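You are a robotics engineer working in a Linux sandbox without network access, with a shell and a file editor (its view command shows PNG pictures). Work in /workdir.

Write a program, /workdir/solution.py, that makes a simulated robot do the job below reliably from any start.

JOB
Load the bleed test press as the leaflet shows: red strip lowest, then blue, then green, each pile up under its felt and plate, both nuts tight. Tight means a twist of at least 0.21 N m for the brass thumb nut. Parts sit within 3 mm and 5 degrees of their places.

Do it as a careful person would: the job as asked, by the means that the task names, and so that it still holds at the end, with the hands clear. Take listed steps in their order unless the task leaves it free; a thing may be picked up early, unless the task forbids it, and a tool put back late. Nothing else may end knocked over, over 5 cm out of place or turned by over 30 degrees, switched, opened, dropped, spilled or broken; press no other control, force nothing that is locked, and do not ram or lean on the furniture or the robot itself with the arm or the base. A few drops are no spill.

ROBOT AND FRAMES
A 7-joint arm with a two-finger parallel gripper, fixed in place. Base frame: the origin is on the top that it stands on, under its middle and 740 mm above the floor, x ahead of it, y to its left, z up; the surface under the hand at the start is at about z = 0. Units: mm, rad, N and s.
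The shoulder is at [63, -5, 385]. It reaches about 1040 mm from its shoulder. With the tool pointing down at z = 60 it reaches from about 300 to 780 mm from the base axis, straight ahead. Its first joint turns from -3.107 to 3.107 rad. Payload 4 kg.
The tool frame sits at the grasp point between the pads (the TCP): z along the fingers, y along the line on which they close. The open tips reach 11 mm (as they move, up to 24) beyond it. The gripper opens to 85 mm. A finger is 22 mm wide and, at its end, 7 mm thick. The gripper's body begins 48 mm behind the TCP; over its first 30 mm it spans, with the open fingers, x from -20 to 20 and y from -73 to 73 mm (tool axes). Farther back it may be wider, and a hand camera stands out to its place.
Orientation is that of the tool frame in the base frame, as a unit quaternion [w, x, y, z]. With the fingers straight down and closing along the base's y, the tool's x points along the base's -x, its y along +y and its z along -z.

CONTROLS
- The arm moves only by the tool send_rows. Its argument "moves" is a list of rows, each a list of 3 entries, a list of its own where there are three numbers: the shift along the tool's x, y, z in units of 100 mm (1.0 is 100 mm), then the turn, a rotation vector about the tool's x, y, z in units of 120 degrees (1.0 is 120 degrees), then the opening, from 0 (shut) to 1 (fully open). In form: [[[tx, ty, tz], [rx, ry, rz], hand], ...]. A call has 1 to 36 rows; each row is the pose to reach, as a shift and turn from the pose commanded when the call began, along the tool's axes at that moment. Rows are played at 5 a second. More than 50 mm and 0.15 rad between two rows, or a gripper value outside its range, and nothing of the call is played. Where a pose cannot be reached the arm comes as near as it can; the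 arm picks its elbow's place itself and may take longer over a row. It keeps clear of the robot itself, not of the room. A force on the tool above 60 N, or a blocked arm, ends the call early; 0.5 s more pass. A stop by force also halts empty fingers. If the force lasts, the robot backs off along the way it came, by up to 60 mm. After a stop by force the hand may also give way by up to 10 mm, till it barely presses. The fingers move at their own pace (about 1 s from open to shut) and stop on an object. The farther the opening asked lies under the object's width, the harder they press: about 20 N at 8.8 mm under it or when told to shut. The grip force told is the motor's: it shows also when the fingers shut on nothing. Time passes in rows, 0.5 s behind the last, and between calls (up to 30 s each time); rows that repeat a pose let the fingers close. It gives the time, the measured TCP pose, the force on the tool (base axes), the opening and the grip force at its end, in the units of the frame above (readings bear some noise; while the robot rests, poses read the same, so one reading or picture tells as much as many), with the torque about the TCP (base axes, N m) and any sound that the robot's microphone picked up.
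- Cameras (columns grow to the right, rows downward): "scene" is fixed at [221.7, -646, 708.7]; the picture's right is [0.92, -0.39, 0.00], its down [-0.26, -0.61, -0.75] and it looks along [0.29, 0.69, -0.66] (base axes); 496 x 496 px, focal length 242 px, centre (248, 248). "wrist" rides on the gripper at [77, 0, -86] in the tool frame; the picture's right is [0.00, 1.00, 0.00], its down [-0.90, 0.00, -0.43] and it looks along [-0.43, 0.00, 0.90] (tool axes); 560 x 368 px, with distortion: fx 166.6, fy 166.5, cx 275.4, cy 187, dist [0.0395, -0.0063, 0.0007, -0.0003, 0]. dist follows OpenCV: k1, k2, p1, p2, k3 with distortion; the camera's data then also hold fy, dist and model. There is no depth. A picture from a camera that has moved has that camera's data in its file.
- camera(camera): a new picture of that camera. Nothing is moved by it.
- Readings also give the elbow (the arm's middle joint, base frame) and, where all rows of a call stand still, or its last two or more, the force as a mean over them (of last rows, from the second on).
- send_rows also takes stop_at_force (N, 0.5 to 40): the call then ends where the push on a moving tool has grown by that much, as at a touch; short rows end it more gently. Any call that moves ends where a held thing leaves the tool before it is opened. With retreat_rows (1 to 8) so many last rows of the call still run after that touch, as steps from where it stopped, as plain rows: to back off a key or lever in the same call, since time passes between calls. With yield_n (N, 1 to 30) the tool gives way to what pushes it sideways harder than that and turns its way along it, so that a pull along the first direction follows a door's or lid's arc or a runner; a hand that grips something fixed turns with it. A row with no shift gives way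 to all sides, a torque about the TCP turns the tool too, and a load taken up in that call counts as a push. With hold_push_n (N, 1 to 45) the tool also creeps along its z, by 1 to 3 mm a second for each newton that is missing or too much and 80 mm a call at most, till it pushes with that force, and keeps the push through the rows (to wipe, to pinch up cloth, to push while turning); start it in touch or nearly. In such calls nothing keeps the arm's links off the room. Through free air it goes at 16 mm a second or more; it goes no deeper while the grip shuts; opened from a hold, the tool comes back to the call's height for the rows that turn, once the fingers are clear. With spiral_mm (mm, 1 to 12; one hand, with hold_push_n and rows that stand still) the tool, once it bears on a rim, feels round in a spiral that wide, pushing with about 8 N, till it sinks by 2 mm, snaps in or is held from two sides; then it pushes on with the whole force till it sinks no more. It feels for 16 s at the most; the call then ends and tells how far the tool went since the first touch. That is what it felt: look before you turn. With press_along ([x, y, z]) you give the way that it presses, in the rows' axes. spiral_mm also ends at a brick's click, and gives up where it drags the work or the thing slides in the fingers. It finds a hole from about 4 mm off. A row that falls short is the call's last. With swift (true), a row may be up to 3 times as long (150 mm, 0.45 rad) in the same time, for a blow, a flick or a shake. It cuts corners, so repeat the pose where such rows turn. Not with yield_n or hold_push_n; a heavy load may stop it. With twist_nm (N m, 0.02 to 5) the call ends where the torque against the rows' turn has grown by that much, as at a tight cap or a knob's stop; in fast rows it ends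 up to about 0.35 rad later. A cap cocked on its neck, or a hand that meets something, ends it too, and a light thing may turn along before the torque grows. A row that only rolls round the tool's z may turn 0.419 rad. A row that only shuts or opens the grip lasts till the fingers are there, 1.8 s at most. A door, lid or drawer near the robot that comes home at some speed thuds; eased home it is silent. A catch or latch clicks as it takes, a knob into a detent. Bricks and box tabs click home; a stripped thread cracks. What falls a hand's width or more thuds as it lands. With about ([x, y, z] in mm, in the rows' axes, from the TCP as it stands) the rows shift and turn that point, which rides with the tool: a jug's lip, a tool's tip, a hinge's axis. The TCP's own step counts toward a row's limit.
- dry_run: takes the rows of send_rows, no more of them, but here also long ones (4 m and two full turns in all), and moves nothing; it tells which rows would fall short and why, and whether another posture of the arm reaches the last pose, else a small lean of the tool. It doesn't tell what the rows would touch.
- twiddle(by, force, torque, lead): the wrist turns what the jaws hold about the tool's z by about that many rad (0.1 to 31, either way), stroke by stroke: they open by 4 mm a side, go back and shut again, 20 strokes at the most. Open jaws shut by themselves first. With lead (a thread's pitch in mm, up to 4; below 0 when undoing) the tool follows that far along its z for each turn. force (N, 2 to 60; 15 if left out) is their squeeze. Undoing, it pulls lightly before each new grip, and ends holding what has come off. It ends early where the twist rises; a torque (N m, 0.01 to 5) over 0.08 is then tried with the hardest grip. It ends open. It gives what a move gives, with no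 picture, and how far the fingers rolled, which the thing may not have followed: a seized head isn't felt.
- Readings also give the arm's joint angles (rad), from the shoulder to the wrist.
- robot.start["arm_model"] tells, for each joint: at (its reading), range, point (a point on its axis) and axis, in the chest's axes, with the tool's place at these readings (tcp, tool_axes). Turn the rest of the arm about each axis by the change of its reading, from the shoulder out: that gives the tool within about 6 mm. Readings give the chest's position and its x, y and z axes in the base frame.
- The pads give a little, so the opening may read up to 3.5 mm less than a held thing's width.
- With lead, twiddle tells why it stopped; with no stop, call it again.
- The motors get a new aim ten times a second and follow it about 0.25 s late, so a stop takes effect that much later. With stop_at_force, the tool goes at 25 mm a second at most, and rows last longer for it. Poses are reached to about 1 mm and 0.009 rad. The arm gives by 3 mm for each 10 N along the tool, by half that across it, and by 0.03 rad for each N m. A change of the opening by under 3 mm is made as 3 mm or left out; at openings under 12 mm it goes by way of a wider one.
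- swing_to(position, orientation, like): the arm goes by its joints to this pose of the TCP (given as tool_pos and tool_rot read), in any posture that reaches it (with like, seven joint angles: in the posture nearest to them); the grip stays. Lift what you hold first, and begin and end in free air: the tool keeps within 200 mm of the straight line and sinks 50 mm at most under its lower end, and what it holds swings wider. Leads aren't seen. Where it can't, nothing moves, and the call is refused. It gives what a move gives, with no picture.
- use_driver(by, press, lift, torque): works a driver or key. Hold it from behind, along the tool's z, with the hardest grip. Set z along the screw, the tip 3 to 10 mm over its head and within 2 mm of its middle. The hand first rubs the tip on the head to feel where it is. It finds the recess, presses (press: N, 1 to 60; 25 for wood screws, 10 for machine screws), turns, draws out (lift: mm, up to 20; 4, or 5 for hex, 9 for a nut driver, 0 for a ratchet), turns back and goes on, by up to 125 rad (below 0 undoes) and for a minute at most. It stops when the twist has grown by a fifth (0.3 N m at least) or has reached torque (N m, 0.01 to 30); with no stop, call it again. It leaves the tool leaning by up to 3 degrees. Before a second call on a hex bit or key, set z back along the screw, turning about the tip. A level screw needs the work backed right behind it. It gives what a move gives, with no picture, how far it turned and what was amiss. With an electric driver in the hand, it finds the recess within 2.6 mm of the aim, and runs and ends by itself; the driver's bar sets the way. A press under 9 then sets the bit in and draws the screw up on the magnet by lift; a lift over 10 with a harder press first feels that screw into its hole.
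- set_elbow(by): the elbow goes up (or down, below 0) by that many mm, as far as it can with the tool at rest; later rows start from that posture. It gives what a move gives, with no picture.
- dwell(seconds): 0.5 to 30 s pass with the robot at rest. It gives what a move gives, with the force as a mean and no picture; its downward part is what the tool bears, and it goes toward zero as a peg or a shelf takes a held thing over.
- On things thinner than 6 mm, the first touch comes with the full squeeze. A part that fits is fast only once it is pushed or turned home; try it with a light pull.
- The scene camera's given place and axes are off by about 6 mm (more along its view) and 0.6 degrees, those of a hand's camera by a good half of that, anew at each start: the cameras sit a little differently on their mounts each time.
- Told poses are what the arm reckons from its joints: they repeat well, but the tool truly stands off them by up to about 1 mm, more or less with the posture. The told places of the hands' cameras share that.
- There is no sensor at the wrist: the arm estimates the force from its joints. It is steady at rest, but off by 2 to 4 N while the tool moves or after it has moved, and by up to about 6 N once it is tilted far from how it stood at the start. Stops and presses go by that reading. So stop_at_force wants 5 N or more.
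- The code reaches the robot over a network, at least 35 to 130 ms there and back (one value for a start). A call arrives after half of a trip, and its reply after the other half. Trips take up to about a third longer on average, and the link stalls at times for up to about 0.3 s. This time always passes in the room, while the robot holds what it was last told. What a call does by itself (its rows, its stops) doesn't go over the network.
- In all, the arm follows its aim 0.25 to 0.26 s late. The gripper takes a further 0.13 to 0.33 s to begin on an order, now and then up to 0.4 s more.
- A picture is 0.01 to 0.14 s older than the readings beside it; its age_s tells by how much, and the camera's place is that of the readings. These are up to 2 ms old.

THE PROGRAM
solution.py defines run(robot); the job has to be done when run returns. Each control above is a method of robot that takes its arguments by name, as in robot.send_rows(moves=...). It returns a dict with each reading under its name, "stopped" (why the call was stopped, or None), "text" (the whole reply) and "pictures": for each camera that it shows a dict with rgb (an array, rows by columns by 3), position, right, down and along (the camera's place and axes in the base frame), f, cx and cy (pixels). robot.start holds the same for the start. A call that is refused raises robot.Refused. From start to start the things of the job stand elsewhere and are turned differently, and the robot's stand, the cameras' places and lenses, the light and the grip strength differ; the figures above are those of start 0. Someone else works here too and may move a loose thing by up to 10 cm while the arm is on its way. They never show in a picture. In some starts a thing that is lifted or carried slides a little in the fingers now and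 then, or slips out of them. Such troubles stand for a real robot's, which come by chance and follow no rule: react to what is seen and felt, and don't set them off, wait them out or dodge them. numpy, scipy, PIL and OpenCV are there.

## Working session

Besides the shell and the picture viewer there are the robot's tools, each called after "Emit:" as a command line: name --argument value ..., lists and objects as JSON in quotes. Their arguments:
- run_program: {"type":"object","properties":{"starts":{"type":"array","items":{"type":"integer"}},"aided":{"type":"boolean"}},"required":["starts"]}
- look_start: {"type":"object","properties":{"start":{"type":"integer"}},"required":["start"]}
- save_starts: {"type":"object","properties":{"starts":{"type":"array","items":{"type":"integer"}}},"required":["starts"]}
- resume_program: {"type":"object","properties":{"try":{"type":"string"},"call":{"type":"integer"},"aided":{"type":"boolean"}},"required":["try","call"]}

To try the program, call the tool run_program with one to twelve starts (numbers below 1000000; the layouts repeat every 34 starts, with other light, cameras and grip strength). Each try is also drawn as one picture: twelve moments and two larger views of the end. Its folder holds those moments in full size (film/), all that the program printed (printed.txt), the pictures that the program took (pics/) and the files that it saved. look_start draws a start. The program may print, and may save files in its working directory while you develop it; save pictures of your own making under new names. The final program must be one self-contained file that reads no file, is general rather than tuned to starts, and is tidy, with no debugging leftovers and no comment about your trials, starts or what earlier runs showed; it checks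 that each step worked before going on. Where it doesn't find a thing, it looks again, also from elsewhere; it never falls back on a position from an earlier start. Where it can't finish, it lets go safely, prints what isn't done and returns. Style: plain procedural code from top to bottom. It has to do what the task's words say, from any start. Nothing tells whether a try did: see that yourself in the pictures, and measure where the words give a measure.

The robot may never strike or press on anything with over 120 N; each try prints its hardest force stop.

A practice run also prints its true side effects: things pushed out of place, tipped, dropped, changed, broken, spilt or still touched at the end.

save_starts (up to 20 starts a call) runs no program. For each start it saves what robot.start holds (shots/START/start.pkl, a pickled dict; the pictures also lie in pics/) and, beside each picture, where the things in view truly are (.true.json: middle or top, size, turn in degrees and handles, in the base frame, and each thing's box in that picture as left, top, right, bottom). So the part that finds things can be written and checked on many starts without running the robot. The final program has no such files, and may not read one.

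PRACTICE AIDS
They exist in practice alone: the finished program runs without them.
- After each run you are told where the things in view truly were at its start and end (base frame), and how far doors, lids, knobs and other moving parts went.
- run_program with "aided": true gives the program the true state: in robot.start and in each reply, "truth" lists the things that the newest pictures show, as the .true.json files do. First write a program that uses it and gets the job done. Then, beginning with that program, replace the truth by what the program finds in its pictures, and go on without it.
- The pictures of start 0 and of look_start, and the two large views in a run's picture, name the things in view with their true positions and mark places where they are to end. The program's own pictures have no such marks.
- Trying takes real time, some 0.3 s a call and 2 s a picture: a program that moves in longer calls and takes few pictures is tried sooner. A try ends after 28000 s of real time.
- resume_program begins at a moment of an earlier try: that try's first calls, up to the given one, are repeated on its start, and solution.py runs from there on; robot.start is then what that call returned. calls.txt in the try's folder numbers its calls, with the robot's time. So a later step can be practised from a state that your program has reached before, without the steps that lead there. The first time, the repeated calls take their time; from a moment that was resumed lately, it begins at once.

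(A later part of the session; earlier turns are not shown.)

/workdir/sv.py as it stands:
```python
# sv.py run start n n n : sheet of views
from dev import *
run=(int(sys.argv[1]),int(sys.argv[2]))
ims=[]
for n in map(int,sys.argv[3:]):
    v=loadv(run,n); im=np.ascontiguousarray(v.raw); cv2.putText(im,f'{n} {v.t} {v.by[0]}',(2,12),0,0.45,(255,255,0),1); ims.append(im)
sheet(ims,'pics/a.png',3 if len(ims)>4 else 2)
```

```bash
cd /workdir && python3 drops.py 46 | cut -c1-220; F='search_near\|TRAVEL\|survey_press\|measure_hold\|SURVEY'; echo; awk '$1>330 && $1<700' runs/046_start139/log.txt | cut -c1-190 | grep -v "$F" | head -50; echo; awk '$1>745 && $1<1200' runs/046_start144/log.txt | cut -c1-190 | grep -v "$F" | head -50
```

```text
125 t109 red strip cross u 0.74  z18t0/0 noput z0t0/0 OK
125 t270 felt swing u 0.37  z0t0/180 drag z0t0/180 OK
125 t560 felt cross u 0.42  z0t0/0 drag z0t0/0 nopick z0t0/0 OK
125 t865 green strip cross u 0.70  z11t180/180 drag z11t179/180 z0t0/0 nopick z0t0/0 drag z0t0/0 OK
126 t149 felt cross u 0.15  z0t0/0 OK
126 t263 plate cross u 0.45  z0t0/0 drag z0t0/0 OK
126 t496 felt swing u 0.46  z28t1/0 OK
126 t616 plate cross u 0.23  z0t0/0 drag z0t0/0 OK
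129 t399 felt cross u 0.71  z0t0/180 drag z0t0/180 OK
129 t580 plate cross u 0.57  z20t43/46 drag z17t0/44 drag z0t0/0 OK
129 t906 nut cross u 0.77  z0t0/0 OK
129 t1124 real nut z16t180/180 z14t90/90 z0t0/0
129 t1352 nut cross u 0.65  z0t0/0 OK
136 t144 real red z17t0/0 OK
136 t358 real felt z49t0/0
136 t400 plate cross u 0.56  z0t0/0 drag z0t0/0 OK
136 t735 real bar z0t0/0
136 t768 bar down u 0.75  z78t0/0 OK
137 t501 real bar z0t0/0 OK
137 t568 nut swing u 0.13  z0t0/0 OK
138 t115 red strip down u 0.28  z18t0/0 OK
138 t223 plate down u 0.68  z33t0/0 OK
138 t375 plate cross u 0.21  z0t0/0 OK
138 t573 plate swing u 0.86  z9t6/8 OK
138 t780 real nut z5t41/45 z0t0/0 OK
139 t235 blue strip cross u 0.94  z38t0/0 OK
139 t332 felt swing u 0.26  z17t0/17 nopick z17t0/17 nopick z17t0/15 nopick z14t16/14 drag z14t15/14 nopick .. z14t15/13
140 t112 red strip cross u 0.11  z0t0/0 OK
140 t265 plate swing u 0.15  z17t0/0 OK
140 t447 plate down u 0.43  z53t0/0 OK
140 t582 plate cross u 0.06  z0t0/0 OK
140 t726 nut cross u 0.10  z0t0/0 OK
140 t839 nut swing u 0.18  z16t180/180 z14t90/90 z0t0/0 OK
141 t306 plate cross u 0.05  z0t0/0 OK
141 t550 bar cross u 0.10  z0t0/0 OK
143 t144 felt cross u 0.83  z29t0/0 TOP z17t0/0 OK
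143 t381 blue strip down u 0.11  z38t0/0 OK
143 t480 plate cross u 0.94  z3t5/180 nopick z0t0/180 drag z0t0/180 OK
143 t914 nut down u 0.24  z95t0/0
144 t109 red strip swing u 0.44  WRONG OK
144 t449 green strip cross u 0.01  z0t0/0 nopick z0t0/0 OK
144 t690 real plate z17t0/0 OK
144 t765 bar cross u 0.91  WRONG drag WRONG nopick WRONG nopick WRONG nopick WRONG drag .. WRONG

 330.3   SOUND thud
 332.9 DROP felt swing u 0.26 (698.4 89.9 132.5 y1.6 t0.3)
 377.2 FOUND felt (698.4 88.8 17.0 y1.7 t0.0) err[0.3 -1.2 z3.0 y-0.3] tilt 17
 377.2   fit see_top blue strip v 37 (429.4 150.1 38.0 y0.1 t0.0) s0.99 m0.99 err[-0.6 0.1 z0.5 y0.1] tilt 0
 386.2 PLAN felt cost 0 lean -0 along 0 side 0 (698.4 88.8 17.0 y1.7 t0.0)
 393.0   fit locate felt v 42 (698.4 89.3 17.0 y2.9 t0.0) s0.58 m0.58 err[0.4 -0.7 z3.0 y0.9] tilt 17
 393.0 PLAN felt cost 0 lean -0 along 0 side 0 (698.4 89.3 17.0 y2.9 t0.0)
 395.8   fit locate felt v 43 (699.3 90.1 17.0 y3.4 t0.0) s0.67 m0.67 err[1.3 0.0 z3.0 y1.4] tilt 17
 407.7 PICK felt False op 56.0 grip 0.0 
 452.8 FOUND felt (699.0 86.2 17.0 y3.0 t0.0) err[-0.0 -0.8 z3.0 y0.0] tilt 17
 452.8   fit see_top blue strip v 47 (429.5 150.2 38.0 y0.1 t0.0) s1.00 m1.00 err[-0.5 0.2 z0.5 y0.1] tilt 0
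 462.0 PLAN felt cost 0 lean -0 along 0 side 0 (699.0 86.2 17.0 y3.0 t0.0)
 468.9   fit locate felt v 52 (699.1 87.0 17.0 y3.9 t0.0) s0.75 m0.75 err[0.1 -0.0 z3.0 y0.9] tilt 17
 468.9 PLAN felt cost 0 lean -0 along 0 side 0 (699.1 87.0 17.0 y3.9 t0.0)
 471.6   fit locate felt v 53 (699.5 87.3 17.0 y5.2 t0.0) s0.75 m0.75 err[0.5 0.3 z3.0 y2.2] tilt 17
 481.7 PICK felt False op 55.6 grip 0.1 
 527.0 FOUND felt (699.9 82.8 17.0 y3.8 t0.0) err[-0.2 -1.2 z4.0 y-0.2] tilt 15
 527.0   fit see_top blue strip v 57 (429.6 150.2 38.0 y0.1 t0.0) s1.00 m1.00 err[-0.4 0.2 z0.5 y0.1] tilt 0
 535.1 PLAN felt cost 0 lean -0 along 0 side 0 (699.9 82.8 17.0 y3.8 t0.0)
 542.1   fit locate felt v 62 (700.3 83.5 17.0 y4.5 t0.0) s0.79 m0.79 err[0.2 -0.5 z4.0 y0.5] tilt 15
 542.1 PLAN felt cost 0 lean -0 along 0 side 0 (700.3 83.5 17.0 y4.5 t0.0)
 544.7   fit locate felt v 63 (700.8 84.4 17.0 y5.9 t0.0) s0.54 m0.54 err[0.8 0.4 z4.0 y1.9] tilt 15
 554.4   STOP stopped in row 3: the held thing left the tool; the commande (701.7 85.4 37.6 y5.8 t0.3) F [0.2, 0.1, 0.0] T -0.1 op 30.0  ['take', 'g']
 557.8 PICK felt False op 56.0 grip 0.1 
 603.2 FOUND felt (700.8 80.3 13.9 y4.4 t15.9) err[-0.2 -0.0 z0.8 y0.4] tilt 14
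 603.2   fit see_top blue strip v 67 (429.4 150.2 38.0 y0.0 t0.0) s1.00 m1.00 err[-0.6 0.2 z0.5 y0.0] tilt 0
 611.7 PLAN felt cost 2 lean -0 along 0 side 0 (700.8 80.3 13.9 y4.4 t15.9)
 611.7 DRAGPLAN felt cost 0 [ -0. -45.] (700.1 96.5 57.8 y0.0 t180.0)
 632.3 DRAGGED (699.0 51.2 32.0 y0.3 t0.3) [0.2, 0.3, -1.0]
 632.3 PICK felt False op 0.0 grip 22.6 
 678.9 FOUND felt (700.8 79.7 13.6 y4.7 t15.1) err[-0.2 -0.6 z0.6 y-0.3] tilt 14
 678.9   fit see_top blue strip v 75 (429.5 150.4 38.0 y0.2 t0.0) s1.00 m1.00 err[-0.5 0.4 z0.5 y0.2] tilt 0
 688.4 PLAN felt cost 2 lean -0 along 0 side 0 (700.8 79.7 13.6 y4.7 t15.1)
 696.1   fit locate felt v 80 (701.4 79.5 13.5 y4.8 t15.1) s1.00 m1.00 err[0.3 -0.9 z0.5 y-0.2] tilt 14
 696.1 PLAN felt cost 3 lean -0 along 0 side 0 (701.4 79.5 13.5 y4.8 t15.1)
 698.7   fit locate felt v 81 (701.1 79.6 13.6 y4.6 t15.1) s1.00 m1.00 err[0.1 -0.7 z0.5 y-0.4] tilt 14

 745.8   fit locate bar v 84 (508.4 105.2 0.0 y152.7 t0.0) s0.89 m0.89 err[0.2 1.0 z0.0 y-0.3] tilt 0
 745.8 PLAN bar cost 1 lean -0 along 0 side 0 (508.4 105.2 0.0 y152.7 t0.0)
 748.9   fit locate bar v 85 (508.8 105.3 0.0 y152.7 t0.0) s0.80 m0.80 err[-0.1 0.7 z0.0 y-0.3] tilt 0
 757.7 PICK bar True op 14.1 grip 22.1 tip 11.3
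 765.2 DROP bar cross u 0.91 (519.0 260.4 132.8 y0.3 t0.2)
 790.2 FOUND bar (489.5 393.9 15.6 y68.6 t47.6) err[-0.1 0.6 z13.0 y-0.4] tilt 133
 799.0 PLAN bar NONE (489.5 393.9 15.6 y68.6 t47.6)
 799.0 DRAGPLAN bar cost 0 [ 72.4 -19.4] (483.8 395.1 83.0 y30.0 t180.0)
 826.0 DRAGGED (556.7 377.2 49.7 y30.2 t0.2) [-1.5, 0.4, 8.6]
 826.0 PICK bar False op 0.0 grip 11.9 
 871.7 FOUND bar (557.1 376.3 17.0 y68.3 t0.0) 
 880.4 PLAN bar cost 1 lean -0 along 0 side 0 (557.1 376.3 17.0 y68.3 t0.0)
 889.2   fit locate bar v 98 (557.0 376.5 17.0 y68.4 t0.0) s1.00 m1.00 
 889.2 PLAN bar cost 1 lean -0 along 0 side 0 (557.0 376.5 17.0 y68.4 t0.0)
 891.9   fit locate bar v 99 (557.1 376.8 17.0 y68.3 t0.0) s0.78 m0.78 
 904.7 PICK bar False op 30.0 grip 0.2 
 947.4 FOUND bar (556.9 376.3 17.0 y68.4 t0.0) 
 955.9 PLAN bar cost 1 lean -0 along 0 side 0 (556.9 376.3 17.0 y68.4 t0.0)
 961.6   fit locate bar v 108 (557.2 376.7 17.0 y68.3 t0.0) s1.00 m1.00 
 961.6 PLAN bar cost 1 lean -0 along 0 side 0 (557.2 376.7 17.0 y68.3 t0.0)
 964.4   fit locate bar v 109 (557.0 376.7 17.0 y68.1 t0.0) s0.86 m0.86 
 973.3 PICK bar False op 30.0 grip 0.0 
1016.0 FOUND bar (557.3 376.5 17.0 y68.3 t0.0) 
1024.1 PLAN bar cost 1 lean -0 along 0 side 0 (557.3 376.5 17.0 y68.3 t0.0)
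1029.8   fit locate bar v 118 (557.2 376.7 17.0 y68.3 t0.0) s1.00 m1.00 
1029.8 PLAN bar cost 1 lean -0 along 0 side 0 (557.2 376.7 17.0 y68.3 t0.0)
1032.5   fit locate bar v 119 (557.2 376.5 17.0 y68.4 t0.0) s0.96 m0.96 
1042.0 PICK bar False op 30.0 grip 0.1 
1084.6 FOUND bar (557.1 376.5 17.0 y68.4 t0.0) 
1092.8 PLAN bar cost 1 lean -0 along 0 side 0 (557.1 376.5 17.0 y68.4 t0.0)
1092.8 DRAGPLAN bar cost 0 [ 43.5 -11.6] (557.1 376.5 78.1 y30.0 t180.0)
1113.5 DRAGGED (600.5 367.5 23.8 y30.0 t0.2) [-4.8, 0.3, 9.0]
1113.5 PICK bar False op 0.0 grip 17.5 
1160.1 FOUND bar (557.9 377.5 15.0 y66.6 t47.2) err[-1.0 -0.2 z12.4 y-0.4] tilt 133
1169.0 PLAN bar cost 40 lean -24 along 11 side 0 (557.9 377.5 15.0 y66.6 t47.2)
1180.5   fit locate bar v 136 (558.4 377.9 14.6 y67.1 t47.2) s0.71 m0.71 err[-0.5 -0.7 z12.0 y0.1] tilt 133
1180.5 PLAN bar cost 40 lean -24 along 11 side 0 (558.4 377.9 14.6 y67.1 t47.2)
1185.2   fit locate bar v 137 (557.5 377.7 15.4 y66.5 t47.2) s0.81 m0.81 err[-1.0 0.3 z12.8 y-0.5] tilt 133
1194.8 PICK bar False op 30.0 grip 0.1 
```

```bash
cd /workdir && F='search_near\|TRAVEL\|survey_press\|measure_hold\|SURVEY\|PLAN'; awk '$1>470 && $1<900' runs/046_start125/log.txt | cut -c1-190 | grep -v "$F" | head -50; echo; awk '$1>370 && $1<900' runs/046_start129/log.txt | cut -c1-190 | grep -v "$F" | head -60
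```

```text
 473.4 PICK plate True op 56.1 grip 24.1 tip -6.4
 476.9   hold (430.1 81.3 125.3 y0.2 t0.1) err[0.1 0.3 z-2.2 y0.2] tilt 1 tip -0.1 op 56.1
 476.9   fit follow_press press v 55 (429.8 199.0 0.0 y-0.1 t0.0) s0.86 m0.86 err[-0.2 -1.0 z0.0 y-0.1] tilt 0
 476.9   fit see_top felt v 55 (429.4 200.0 29.0 y-0.2 t0.0) s1.00 m1.00 err[-0.6 0.0 z0.0 y-0.2] tilt 180
 493.2 LOWERED plate True 0.7
 496.1 PUT plate True
 500.5   fit locate blue strip v 56 (595.9 290.7 17.0 y-1.5 t0.0) s0.62 m0.62 err[-0.2 0.7 z-0.5 y0.5] tilt 0
 503.3   fit locate blue strip v 57 (593.8 290.3 17.0 y-1.8 t0.0) s0.50 m0.50 err[-2.2 0.3 z-0.5 y0.2] tilt 0
 511.9 PICK blue strip True op 40.0 grip 23.9 tip -1.4
 515.0   hold (431.9 81.3 131.2 y-0.1 t0.5) err[-0.0 0.3 z-1.3 y-0.1] tilt 0 tip -0.3 op 40.0
 515.0   fit follow_press press v 58 (429.9 199.1 0.0 y0.0 t0.0) s1.00 m1.00 err[-0.1 -0.9 z0.0 y0.0] tilt 0
 530.9 PUT blue strip True
 530.9   fit lies_right blue strip v 59 (431.1 200.0 38.0 y0.5 t0.0) s1.00 m1.00 err[0.1 -0.0 z0.5 y0.5] tilt 0
 537.0   fit locate felt v 60 (717.2 207.9 17.0 y-1.8 t0.0) s1.00 m1.00 err[0.2 -0.1 z0.0 y0.2] tilt 0
 539.6   fit locate felt v 61 (717.2 207.9 17.0 y-1.9 t0.0) s1.00 m1.00 err[0.2 -0.1 z0.0 y0.1] tilt 0
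 551.4 PICK felt True op 40.0 grip 23.5 tip -3.7
 558.2   SOUND thud
 560.5 DROP felt cross u 0.42 (429.9 130.9 131.2 y-0.0 t0.0)
 601.3 FOUND felt (429.4 131.0 0.0 y0.5 t0.0) err[0.4 -0.0 z0.0 y-0.5] tilt 0
 601.3   fit see_top blue strip v 65 (430.8 199.8 38.0 y0.5 t0.0) s0.98 m0.98 err[-0.2 -0.2 z0.5 y0.5] tilt 0
 637.0   STOP stopped in row 10: the force on the tool changed by as much  (429.1 131.0 28.0 y89.9 t0.4) F [-0.8, 0.1, 2.4] T -0.09 op 0.0  ['drag_free', 'g']
 641.3 DRAGGED (418.8 89.6 27.8 y90.2 t0.1) [0.9, 4.2, 8.4]
 641.3 PICK felt False op 0.0 grip 17.2 
 681.9 FOUND felt (421.7 96.2 0.0 y0.8 t0.0) err[-0.3 0.2 z-0.0 y-0.2] tilt 0
 681.9   fit see_top blue strip v 73 (430.7 199.7 38.0 y0.4 t0.0) s0.94 m0.94 err[-0.3 -0.3 z0.5 y0.4] tilt 0
 700.1   fit locate felt v 78 (421.3 96.3 0.0 y1.1 t0.0) s1.00 m1.00 err[-0.7 0.3 z-0.0 y0.1] tilt 0
 702.9   fit locate felt v 79 (421.8 96.2 0.0 y0.7 t0.0) s1.00 m1.00 err[-0.2 0.2 z-0.0 y-0.3] tilt 0
 711.1   STOP stopped in row 6: the held thing left the tool; the commande (421.2 95.8 103.5 y0.3 t0.3) F [-0.6, 0.8, -0.6] T 0.07 op 30.4  ['take', 'g']
 712.1 PICK felt False op 30.4 grip 0.1 
 754.0 FOUND felt (420.7 95.1 0.0 y0.5 t0.0) err[-0.3 0.1 z-0.0 y0.5] tilt 0
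 754.0   fit see_top blue strip v 83 (430.8 199.7 38.0 y0.5 t0.0) s1.00 m1.00 err[-0.2 -0.3 z0.5 y0.5] tilt 0
 771.1   fit locate felt v 88 (420.9 95.2 0.0 y0.6 t0.0) s1.00 m1.00 err[-0.1 0.2 z-0.0 y0.6] tilt 0
 773.8   fit locate felt v 89 (420.5 95.3 0.0 y0.5 t0.0) s1.00 m1.00 err[-0.5 0.3 z-0.0 y0.5] tilt 0
 782.6 PICK felt True op 40.0 grip 23.4 tip -0.7
 783.5   hold (430.3 81.3 132.1 y0.1 t1.0) err[0.3 0.3 z0.1 y0.1] tilt 0 tip -0.8 op 40.0
 783.5   fit follow_press press v 90 (429.9 198.8 0.0 y0.1 t0.0) s1.00 m1.00 err[-0.1 -1.2 z0.0 y0.1] tilt 0
 783.5   fit see_top blue strip v 90 (431.0 198.8 38.0 y0.5 t0.0) s0.96 m0.96 err[-0.0 -1.2 z0.5 y0.5] tilt 0
 800.7 PUT felt True
 800.7   fit lies_right felt v 91 (430.2 199.5 49.0 y-0.4 t0.0) s0.96 m0.96 err[0.2 -0.5 z-0.0 y-0.4] tilt 0
 806.6   fit locate plate v 92 (205.5 128.6 17.0 y9.8 t0.0) s0.82 m0.82 err[-0.3 0.7 z-0.5 y-0.2] tilt 0
 809.7   fit locate plate v 93 (206.0 128.4 17.0 y9.8 t0.0) s0.61 m0.61 err[0.0 0.4 z-0.5 y-0.2] tilt 0
 819.3 PICK plate True op 56.1 grip 23.8 tip -6.9
 821.8   hold (430.3 81.4 132.0 y-0.0 t0.2) err[0.4 0.4 z0.5 y-0.0] tilt 0 tip -7.2 op 56.1
 821.8   fit follow_press press v 94 (430.1 199.2 0.0 y-0.1 t0.0) s1.00 m1.00 err[0.1 -0.8 z0.0 y-0.1] tilt 0
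 821.8   fit see_top felt v 94 (429.8 199.7 49.0 y-0.2 t0.0) s1.00 m1.00 err[-0.2 -0.3 z-0.0 y-0.2] tilt 0
 836.8 LOWERED plate True 0.7
 839.5 PUT plate True
 844.0   fit locate green strip v 95 (591.0 134.7 17.0 y-1.5 t0.0) s0.88 m0.88 err[-0.1 0.7 z-0.5 y-0.5] tilt 0
 847.3   fit locate green strip v 96 (590.2 134.6 17.0 y-1.1 t0.0) s0.83 m0.83 err[-0.8 0.6 z-0.5 y-0.1] tilt 0
 857.6 PICK green strip True op 40.0 grip 23.7 tip -1.1

 376.4   fit locate felt v 37 (737.3 319.2 17.0 y168.4 t0.0) s1.00 m1.00 err[0.7 -0.0 z0.0 y0.4] tilt 0
 379.5   fit locate felt v 38 (737.6 319.4 17.0 y168.5 t0.0) s1.00 m1.00 err[0.4 -0.4 z0.0 y0.5] tilt 0
 389.1 PICK felt True op 40.0 grip 22.1 tip -4.7
 399.9 DROP felt cross u 0.71 (378.3 216.0 131.7 y0.3 t0.2)
 424.3 FOUND felt (381.7 186.9 0.0 y0.4 t0.0) err[-0.3 -0.1 z0.0 y0.4] tilt 180
 424.3   fit see_top green strip v 42 (378.9 250.3 58.0 y-0.1 t0.0) s0.99 m0.99 err[-0.1 0.3 z0.5 y-0.1] tilt 0
 464.5   STOP stopped in row 10: the force on the tool changed by as much  (382.4 186.4 27.9 y-90.2 t0.4) F [-0.5, -0.7, 1.0] T 0.0 op 0.0  ['drag_free', 'g']
 471.4 DRAGGED (434.9 135.1 27.9 y-89.7 t0.1) [-3.7, 1.0, 7.2]
 471.4 PICK felt False op 0.0 grip 14.9 
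 511.4 FOUND felt (423.2 145.7 0.0 y0.1 t0.0) err[-0.8 -0.3 z-0.0 y0.1] tilt 180
 511.4   fit see_top green strip v 46 (378.7 250.1 58.0 y-0.1 t0.0) s0.91 m0.91 err[-0.3 0.1 z0.5 y-0.1] tilt 0
 526.5   fit locate felt v 51 (422.7 145.8 0.0 y0.0 t0.0) s1.00 m1.00 err[-1.3 -0.2 z-0.0 y0.0] tilt 180
 529.3   fit locate felt v 52 (423.4 145.5 0.0 y0.4 t0.0) s1.00 m1.00 err[-0.6 -0.5 z-0.0 y0.4] tilt 180
 540.0 PICK felt True op 40.0 grip 22.1 tip -1.2
 541.3   hold (380.0 132.1 131.7 y0.3 t0.9) err[-0.0 0.1 z0.7 y-0.7] tilt 180 tip -1.2 op 40.0
 541.3   fit follow_press press v 53 (379.4 249.0 0.0 y0.1 t0.0) s1.00 m1.00 err[-0.6 -1.0 z0.0 y0.1] tilt 0
 541.3   fit see_top green strip v 53 (379.3 248.8 58.0 y-0.0 t0.0) s0.47 m0.47 err[0.3 -1.2 z0.5 y-0.0] tilt 0
 557.3 PUT felt True
 557.3   fit lies_right felt v 54 (379.7 249.9 69.0 y0.4 t0.0) s0.92 m0.92 err[0.7 -0.1 z1.0 y0.4] tilt 180
 561.5   fit locate plate v 55 (198.5 181.6 17.0 y21.5 t0.0) s0.82 m0.82 err[-0.3 0.7 z-0.5 y0.5] tilt 0
 564.3   fit locate plate v 56 (199.1 181.6 17.0 y21.5 t0.0) s0.82 m0.82 err[0.3 0.6 z-0.5 y0.5] tilt 0
 572.9 PICK plate True op 56.0 grip 21.9 tip -6.4
 580.0 DROP plate cross u 0.57 (379.5 200.2 132.6 y-0.2 t0.3)
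 621.5 FOUND plate (377.0 205.4 20.2 y-179.9 t43.2) err[1.0 -0.5 z-0.0 y0.1] tilt 46
 621.5   fit see_top felt v 60 (379.1 252.2 69.0 y-1.2 t0.0) s0.94 m0.94 err[-0.9 0.2 z1.0 y-0.2] tilt 180
 652.1   STOP stopped in row 20: the force on the tool changed by as much  (377.2 201.9 59.1 y89.8 t0.2) F [-1.6, -0.6, 3.1] T -0.06 op 0.0  ['feel_to', 'drag_free']
 655.0   STOP stopped in row 3: the force on the tool changed by as much a (377.3 202.1 58.9 y90.4 t0.4) F [-1.0, 0.1, 0.5] T -0.04 op 0.0  ['drag_free', 'g']
 661.7 DRAGGED (414.2 139.8 23.9 y90.5 t0.5) [-2.6, 4.5, 7.8]
 661.7 PICK plate False op 0.0 grip 20.0 
 703.5 FOUND plate (378.6 203.7 17.0 y-179.8 t0.0) err[0.4 -1.7 z-1.5 y0.2] tilt 44
 703.5   fit see_top felt v 68 (379.4 252.0 69.0 y-1.2 t0.0) s0.94 m0.94 err[-0.6 0.0 z1.0 y-0.2] tilt 180
 730.6   STOP stopped in row 21: the force on the tool changed by as much  (378.5 203.2 60.3 y89.8 t0.2) F [-2.1, -1.2, 1.5] T -0.06 op 0.0  ['feel_to', 'drag_free']
 735.2   STOP stopped in row 10: the force on the tool changed by as much  (378.4 203.6 47.0 y89.8 t0.2) F [-0.1, -1.8, 2.8] T -0.28 op 0.0  ['drag_free', 'g']
 741.8 DRAGGED (417.3 140.9 28.8 y89.9 t0.4) [-3.2, 3.9, 8.4]
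 741.8 PICK plate False op 0.0 grip 15.5 
 783.6 FOUND plate (406.8 148.2 0.0 y-0.6 t0.0) err[-0.2 0.2 z-0.5 y0.4] tilt 0
 783.6   fit see_top felt v 76 (379.5 252.2 69.0 y-1.2 t0.0) s0.92 m0.92 err[-0.5 0.1 z1.0 y-0.2] tilt 180
 805.5   fit locate plate v 81 (407.2 147.3 0.0 y-0.4 t0.0) s0.71 m0.71 err[0.2 -0.7 z-0.5 y0.6] tilt 0
 813.4   fit locate plate v 82 (406.7 148.1 0.0 y-0.7 t0.0) s0.75 m0.75 err[-0.3 0.1 z-0.5 y0.3] tilt 0
 823.6 PICK plate True op 56.0 grip 21.7 tip -0.6
 824.8   hold (381.3 132.1 131.6 y-0.0 t0.2) err[0.3 0.1 z1.1 y0.0] tilt 0 tip 0.2 op 56.0
 824.8   fit follow_press press v 83 (380.4 249.5 0.0 y-0.1 t0.0) s1.00 m1.00 err[0.4 -0.5 z0.0 y-0.1] tilt 0
 824.8   fit see_top felt v 83 (377.4 252.4 69.0 y-1.9 t0.0) s0.62 m0.62 err[-2.6 0.3 z1.0 y-0.9] tilt 180
 838.1   STOP stopped in row 10: the force on the tool changed by as much  (421.3 250.2 98.8 y0.4 t35.9) F [-0.1, -0.8, 2.1] T -0.24 op 56.0  ['feel_to', 'work_down']
 840.7 LOWERED plate True 0.7
 843.6 PUT plate True
 848.4   fit locate bar v 84 (392.0 386.5 0.0 y10.9 t0.0) s0.94 m0.94 err[0.1 0.5 z0.0 y-0.1] tilt 0
 851.4   fit locate bar v 85 (391.6 386.3 0.0 y11.0 t0.0) s1.00 m1.00 err[-0.3 0.4 z0.0 y0.0] tilt 0
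 861.1 PICK bar True op 14.0 grip 24.1 tip 11.2
 863.5   hold (380.3 131.2 132.5 y0.1 t0.3) err[0.3 0.3 z0.5 y0.1] tilt 0 tip 10.5 op 14.0
 863.5   fit follow_press press v 86 (379.2 248.9 0.0 y0.1 t0.0) s1.00 m1.00 err[-0.8 -1.1 z0.0 y0.1] tilt 0
 877.1 LOWERED bar True 2.5
 880.1 PUT bar True
 885.3   fit locate nut v 87 (435.7 24.3 0.0 y0.0 t0.0) s0.81 m0.81 err[-0.3 0.3 z0.0 y0.0] tilt 0
 888.4   fit locate nut v 88 (435.7 24.1 0.0 y0.0 t0.0) s0.81 m0.81 err[-0.3 0.1 z0.0 y0.0] tilt 0
```

```bash
cd /workdir && grep -H "held thing left" runs/0{2[5-9],3[0-9],4[0-9]}_start*/log.txt | sed 's/runs.//; s/.log.txt//; s/stopped in row//; s/the held thing left the tool; the command[e]*//; s/F \[.*\] T//' | cut -c1-150; for s in 136 138; do grep -B6 -A1 "FOUND" runs/046_start$s/log.txt | grep -v 'search_near\|TRAVEL\|survey_press\|measure_hold\|SURVEY\|PLAN' | cut -c1-170 | head -24; done
```

```text
025_start16: 831.7   STOP  15:  (758.2 314.4 71.7 y-0.1 t29.8)  0.16 op 29.7  ['feel_to', 'let_go']
025_start16: 907.3   STOP d pose is now the  (702.1 245.0 143.0 y1.5 t15.9)  0.15 op 30.4  ['put_in', 'g']
025_start3: 473.0   STOP  8:  (393.6 56.1 158.8 y-59.8 t0.3)  0.08 op 18.5  ['pick_up', 'g']
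025_start3: 700.5   STOP d pose is now the  (490.5 32.3 160.8 y0.1 t5.6)  0.1 op 18.2  ['put_in', 'g']
027_start25: 411.0   STOP  8:  (409.8 294.1 168.1 y4.1 t0.2)  -0.1 op 0.0  ['take', 'g']
027_start25: 554.5   STOP  7:  (386.3 358.1 129.3 y29.7 t0.5)  0.05 op 18.0  ['take', 'g']
027_start29: 315.7   STOP d pose is now the  (598.4 320.1 153.1 y0.8 t0.0)  -0.09 op 29.9  ['put_in', 'g']
027_start29: 694.4   STOP  4:  (488.8 198.8 157.8 y0.1 t0.3)  0.19 op 18.4  ['put_in', 'g']
027_start32: 320.0   STOP  4:  (427.2 249.2 155.1 y-0.3 t0.5)  0.03 op 29.6  ['put_in', 'g']
028_start42: 685.4   STOP  1:  (394.5 661.6 25.6 y0.1 t16.1)  0.08 op 31.1  ['take', 'g']
028_start42:1175.0   STOP  2:  (393.8 661.3 25.5 y-0.2 t16.1)  0.09 op 30.5  ['take', 'g']
028_start48: 316.5   STOP  1:  (439.5 130.7 18.7 y1.3 t25.7)  -0.24 op 74.2  ['settle', 'take']
028_start48: 318.3   STOP  1:  (440.5 129.1 20.1 y1.3 t25.7)  -0.38 op 74.2  ['settle', 'take']
028_start48: 495.8   STOP  3:  (533.1 122.4 44.0 y0.7 t24.8)  0.14 op 30.4  ['take', 'g']
029_start34:1243.7   STOP d pose is now the  (421.9 275.4 168.9 y-7.6 t0.3)  0.15 op 0.0  ['put_in', 'bring']
029_start38: 309.4   STOP  1:  (200.8 430.4 137.8 y90.1 t0.2)  -0.09 op 46.4  ['settle', 'lower_onto_posts']
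029_start38: 310.0   STOP  1:  (200.8 430.2 137.6 y90.1 t0.2)  -0.09 op 46.4  ['settle', 'lower_onto_posts']
029_start38: 597.6   STOP  7:  (213.2 430.1 155.7 y88.4 t0.3)  -0.24 op 30.4  ['take', 'g']
031_start45: 902.3   STOP  6:  (460.7 337.9 123.1 y4.4 t0.2)  -0.13 op 0.0  ['take', 'g']
032_start100: 553.8   STOP  8:  (388.3 364.5 168.2 y-28.8 t0.1)  -0.01 op 0.0  ['take', 'g']
032_start103: 104.7   STOP  7:  (378.9 249.5 106.7 y-0.1 t0.6)  0.35 op 30.4  ['feel_to', 'lower_between_posts']
032_start108: 459.5   STOP  7:  (577.8 -348.2 132.4 y-29.7 t0.5)  -0.02 op 18.4  ['take', 'g']
032_start109: 507.1   STOP  6:  (469.4 64.8 104.1 y0.1 t0.3)  -0.06 op 18.5  ['take', 'g']
033_start113: 466.0   STOP  6:  (341.9 360.5 118.4 y60.3 t0.1)  -0.02 op 18.4  ['take', 'g']
033_start113: 541.6   STOP  5:  (373.9 350.3 91.0 y149.9 t44.9)  -0.34 op 18.1  ['take', 'g']
033_start123: 456.9   STOP  7:  (435.6 251.2 147.0 y-19.2 t0.1)  -0.11 op 0.0  ['take', 'g']
033_start123: 519.7   STOP  5:  (435.8 254.6 93.6 y-20.7 t0.6)  -0.15 op 0.0  ['take', 'g']
038_start125: 280.0   STOP  2:  (633.0 118.4 54.8 y1.9 t0.4)  0.02 op 27.9  ['take', 'g']
038_start130: 810.4   STOP  7:  (362.1 250.1 118.7 y46.2 t0.3)  -0.09 op 46.3  ['take', 'g']
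038_start130: 911.3   STOP  5:  (331.4 390.4 97.9 y53.6 t0.4)  -0.09 op 0.0  ['take', 'g']
038_start131:1237.4   STOP  5:  (513.8 -41.7 94.8 y29.7 t44.8)  0.27 op 18.5  ['take', 'g']
038_start131:1432.7   STOP  1:  (489.1 -1.7 48.5 y29.9 t44.7)  0.11 op 17.6  ['feel_to', 'set_down']
038_start133: 894.1   STOP  8:  (513.7 -38.4 152.5 y30.1 t45.0)  -0.12 op 17.6  ['take', 'g']
046_start125: 163.1   STOP d pose is now the  (430.0 89.3 153.6 y0.3 t0.3)  0.07 op 30.4  ['put_in', 'g']
046_start125: 711.1   STOP  6:  (421.2 95.8 103.5 y0.3 t0.3)  0.07 op 30.4  ['take', 'g']
046_start125:1002.4   STOP d pose is now the  (406.4 85.1 266.5 y32.5 t53.0)  0.27 op 29.4  ['set_down', 'g']
046_start136: 102.9   STOP d pose is now the  (590.8 133.5 151.7 y-8.6 t0.4)  -0.11 op 30.3  ['put_in', 'g']
046_start136: 334.2   STOP  1:  (429.9 200.4 149.6 y-0.1 t0.4)  -0.12 op 29.9  ['put_in', 'g']
046_start136: 695.2   STOP d pose is now the  (438.4 158.2 168.2 y-3.2 t0.3)  -0.07 op 0.0  ['put_in', 'g']
046_start138: 722.5   STOP d pose is now the  (431.2 135.6 159.2 y12.3 t0.2)  -0.06 op 18.2  ['put_in', 'g']
046_start139: 554.4   STOP  3:  (701.7 85.4 37.6 y5.8 t0.3)  -0.1 op 30.0  ['take', 'g']
 144.9 FOUND red strip (601.5 137.3 17.0 y171.6 t0.0) err[0.5 -0.2 z-0.5 y0.6] tilt 0
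--
 358.5 FOUND felt (429.9 200.4 49.0 y0.0 t0.0) err[-0.1 -0.6 z0.0 y0.0] tilt 0
--
 440.4 FOUND plate (457.8 123.3 0.0 y176.8 t0.0) err[0.2 -0.3 z-0.5 y-0.2] tilt 0
 440.4   fit see_top felt v 48 (429.9 198.9 49.0 y0.5 t0.0) s0.81 m0.81 err[-1.1 -0.0 z0.0 y-0.5] tilt 0
--
 518.3 FOUND plate (447.1 81.1 0.0 y176.9 t0.0) err[-0.0 -1.1 z-0.5 y-0.1] tilt 0
 518.3   fit see_top felt v 56 (430.4 198.9 49.0 y0.6 t0.0) s0.82 m0.82 err[-0.6 -0.1 z0.0 y-0.4] tilt 0
--
 735.7 FOUND bar (436.1 81.7 0.0 y-0.8 t0.0) err[-0.9 0.7 z0.0 y0.2] tilt 0
--
 792.6 FOUND bar (429.5 199.4 78.0 y-0.2 t0.0) err[-0.5 0.4 z1.0 y-0.2] tilt 0
 139.6 FOUND red strip (428.7 250.1 18.0 y1.2 t0.0) err[-0.3 0.1 z-0.5 y0.2] tilt 0
--
 248.2 FOUND plate (430.5 250.1 33.0 y0.1 t0.0) err[0.5 1.1 z0.5 y0.1] tilt 0
--
 417.0 FOUND plate (430.9 161.0 0.0 y170.8 t0.0) err[0.2 -0.9 z-0.5 y-0.2] tilt 0
 417.0   fit see_top felt v 40 (429.7 250.1 49.0 y-0.1 t0.0) s0.98 m0.98 err[0.7 0.1 z-0.0 y-0.1] tilt 0
--
 615.2 FOUND plate (411.0 138.5 9.0 y0.4 t6.1) err[0.3 0.6 z-0.5 y-0.6] tilt 8
 615.2   fit see_top felt v 61 (430.8 249.7 69.0 y0.2 t0.0) s0.95 m0.95 err[-0.2 -0.3 z1.0 y0.2] tilt 0
--
 722.5   SOUND thud
 722.5 PUT nut False
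 780.1 NUTSEARCH [407.6 139.   10.6] tilt 41 az 160 TRUE [([407.0, 138.0, 11.0], 45)] v 82
 780.1 FOUND nut (412.5 137.2 4.6 y160.0 t41.0) err[0.1 -1.2 z-0.4 y0.0] tilt 45
 803.4 TAKE True op 28.1 lean 20 off [-0.7  0.  -0.2]
 840.0 SETDOWN nut cost 0 (359.8 0.3 1.0 y179.8 t0.2) planned (360.2 0.4 0.0 y180.0 t0.0)
 898.7 NUTSEARCH [361.2   0.    8. ] tilt 0 az 0 TRUE [([361.0, 0.0, 8.0], 0)] v 91
 898.7 FOUND nut (361.2 0.0 0.0 y0.0 t0.0) err[0.2 0.0 z0.0 y0.0] tilt 0
```

```bash
cd /workdir && F='search_near\|TRAVEL\|survey_press\|measure_hold\|SURVEY\|PLAN \|see_top';awk '$1>690' runs/046_start139/log.txt | cut -c1-190 | grep -v "$F" | head -40; python3 sv.py 46 139 42 43 80 81
```

```text
 696.1   fit locate felt v 80 (701.4 79.5 13.5 y4.8 t15.1) s1.00 m1.00 err[0.3 -0.9 z0.5 y-0.2] tilt 14
 698.7   fit locate felt v 81 (701.1 79.6 13.6 y4.6 t15.1) s1.00 m1.00 err[0.1 -0.7 z0.5 y-0.4] tilt 14
 703.0   STOP stopped in row 13: the force on the tool changed by as much  (701.2 74.5 35.7 y4.6 t15.1) F [0.4, 1.2, 1.6] T -0.12 op 56.4  ['feel_to', 'take']
 710.4 PICK felt False op 56.4 grip 0.0 
 755.4 FOUND felt (700.7 79.6 13.0 y4.7 t15.4) err[-0.3 -0.9 z-0.1 y-0.3] tilt 14
 785.8 DRAGGED (699.0 49.4 31.8 y0.0 t0.4) [0.7, 1.4, 0.2]
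 785.8 PICK felt False op 0.0 grip 21.4 
 832.5 FOUND felt (700.9 79.7 13.2 y4.9 t14.9) err[-0.1 0.2 z0.1 y-0.1] tilt 14
 850.5   fit locate felt v 98 (700.9 79.4 13.1 y5.0 t14.9) s1.00 m1.00 err[-0.1 -0.1 z0.0 y0.0] tilt 14
 853.1   fit locate felt v 99 (701.1 79.6 13.1 y4.7 t14.9) s1.00 m1.00 err[0.1 0.1 z0.1 y-0.3] tilt 14
 857.5   STOP stopped in row 13: the force on the tool changed by as much  (701.5 74.2 35.1 y4.6 t14.5) F [-1.0, 2.2, 2.0] T -0.28 op 56.4  ['feel_to', 'take']
 860.0   STOP stopped in row 5: the force on the tool changed by as much a (701.2 74.6 35.1 y4.9 t14.5) F [-1.1, 0.7, 1.5] T -0.11 op 56.4  ['feel_to', 'take']
 864.2 PICK felt False op 56.4 grip 0.2 
 909.0 FOUND felt (700.8 79.5 12.9 y4.8 t15.4) err[-0.1 -0.0 z-0.1 y-0.2] tilt 14
 940.1 DRAGGED (700.2 49.0 31.9 y-0.1 t0.1) [1.8, -1.0, 1.8]
 940.1 PICK felt False op 0.0 grip 19.9 
 986.4 FOUND felt (700.7 80.2 13.3 y4.6 t14.8) err[-0.3 -0.3 z0.3 y-0.4] tilt 14
1004.2   fit locate felt v 116 (700.7 79.9 13.2 y4.6 t14.8) s1.00 m1.00 err[-0.3 -0.6 z0.2 y-0.4] tilt 14
1006.8   fit locate felt v 117 (700.8 79.9 13.2 y4.4 t14.8) s1.00 m1.00 err[-0.2 -0.6 z0.2 y-0.6] tilt 14
1010.3   STOP stopped in row 13: the force on the tool changed by as much  (701.0 73.8 35.5 y4.5 t14.7) F [-0.8, -0.4, 1.0] T -0.3 op 56.4  ['feel_to', 'take']
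1013.0   STOP stopped in row 5: the force on the tool changed by as much a (701.6 73.3 35.3 y4.4 t14.3) F [-1.2, -0.1, 0.4] T -0.16 op 56.4  ['feel_to', 'take']
1016.3 PICK felt False op 56.4 grip 0.0 
1061.3 FOUND felt (700.5 79.8 13.2 y4.5 t15.5) err[-0.6 -0.6 z0.1 y-0.5] tilt 14
1092.2 DRAGGED (699.0 49.9 31.7 y0.0 t0.0) [-0.2, 0.2, 1.0]
1092.2 PICK felt False op 0.0 grip 18.1 
1138.7 FOUND felt (700.4 79.6 13.1 y5.2 t14.8) err[-0.6 0.1 z0.0 y0.2] tilt 14
1156.3   fit locate felt v 134 (700.6 79.2 13.0 y5.3 t14.8) s1.00 m1.00 err[-0.4 -0.3 z-0.1 y0.3] tilt 14
1158.9   fit locate felt v 135 (700.8 79.4 13.1 y5.1 t14.8) s1.00 m1.00 err[-0.1 -0.1 z-0.0 y0.1] tilt 14
1164.0   STOP stopped in row 12: the force on the tool changed by as much  (702.2 74.4 35.2 y5.2 t14.4) F [-0.1, 0.7, 1.7] T -0.1 op 56.4  ['feel_to', 'take']
1166.6   STOP stopped in row 5: the force on the tool changed by as much a (701.8 73.6 35.4 y4.8 t14.5) F [-0.3, 1.1, 1.2] T -0.03 op 56.0  ['feel_to', 'take']
1169.2 PICK felt False op 56.4 grip 0.1 
1214.1 FOUND felt (700.8 79.5 13.1 y5.1 t15.6) err[-0.2 -0.0 z0.1 y0.1] tilt 14
1244.2 DRAGGED (699.0 49.2 31.9 y-0.5 t0.2) [0.9, 0.8, 0.5]
1244.2 PICK felt False op 0.0 grip 22.5 
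1290.5 FOUND felt (700.6 79.6 13.5 y4.9 t14.9) err[-0.3 0.2 z0.4 y-0.1] tilt 14
1307.6   fit locate felt v 152 (700.6 79.2 13.3 y4.8 t14.9) s1.00 m1.00 err[-0.4 -0.2 z0.3 y-0.2] tilt 14
1310.2   fit locate felt v 153 (700.9 79.3 13.4 y4.9 t14.9) s1.00 m1.00 err[-0.1 -0.1 z0.3 y-0.1] tilt 14
1316.8   STOP stopped in row 12: the force on the tool changed by as much  (700.7 74.1 35.6 y4.7 t14.9) F [0.4, 0.5, 1.1] T -0.17 op 56.4  ['feel_to', 'take']
1319.5   STOP stopped in row 6: the force on the tool changed by as much a (702.2 73.7 35.4 y4.7 t14.6) F [-0.5, -0.3, 1.2] T -0.25 op 56.4  ['feel_to', 'take']
1322.0 PICK felt False op 56.4 grip 0.0 
```

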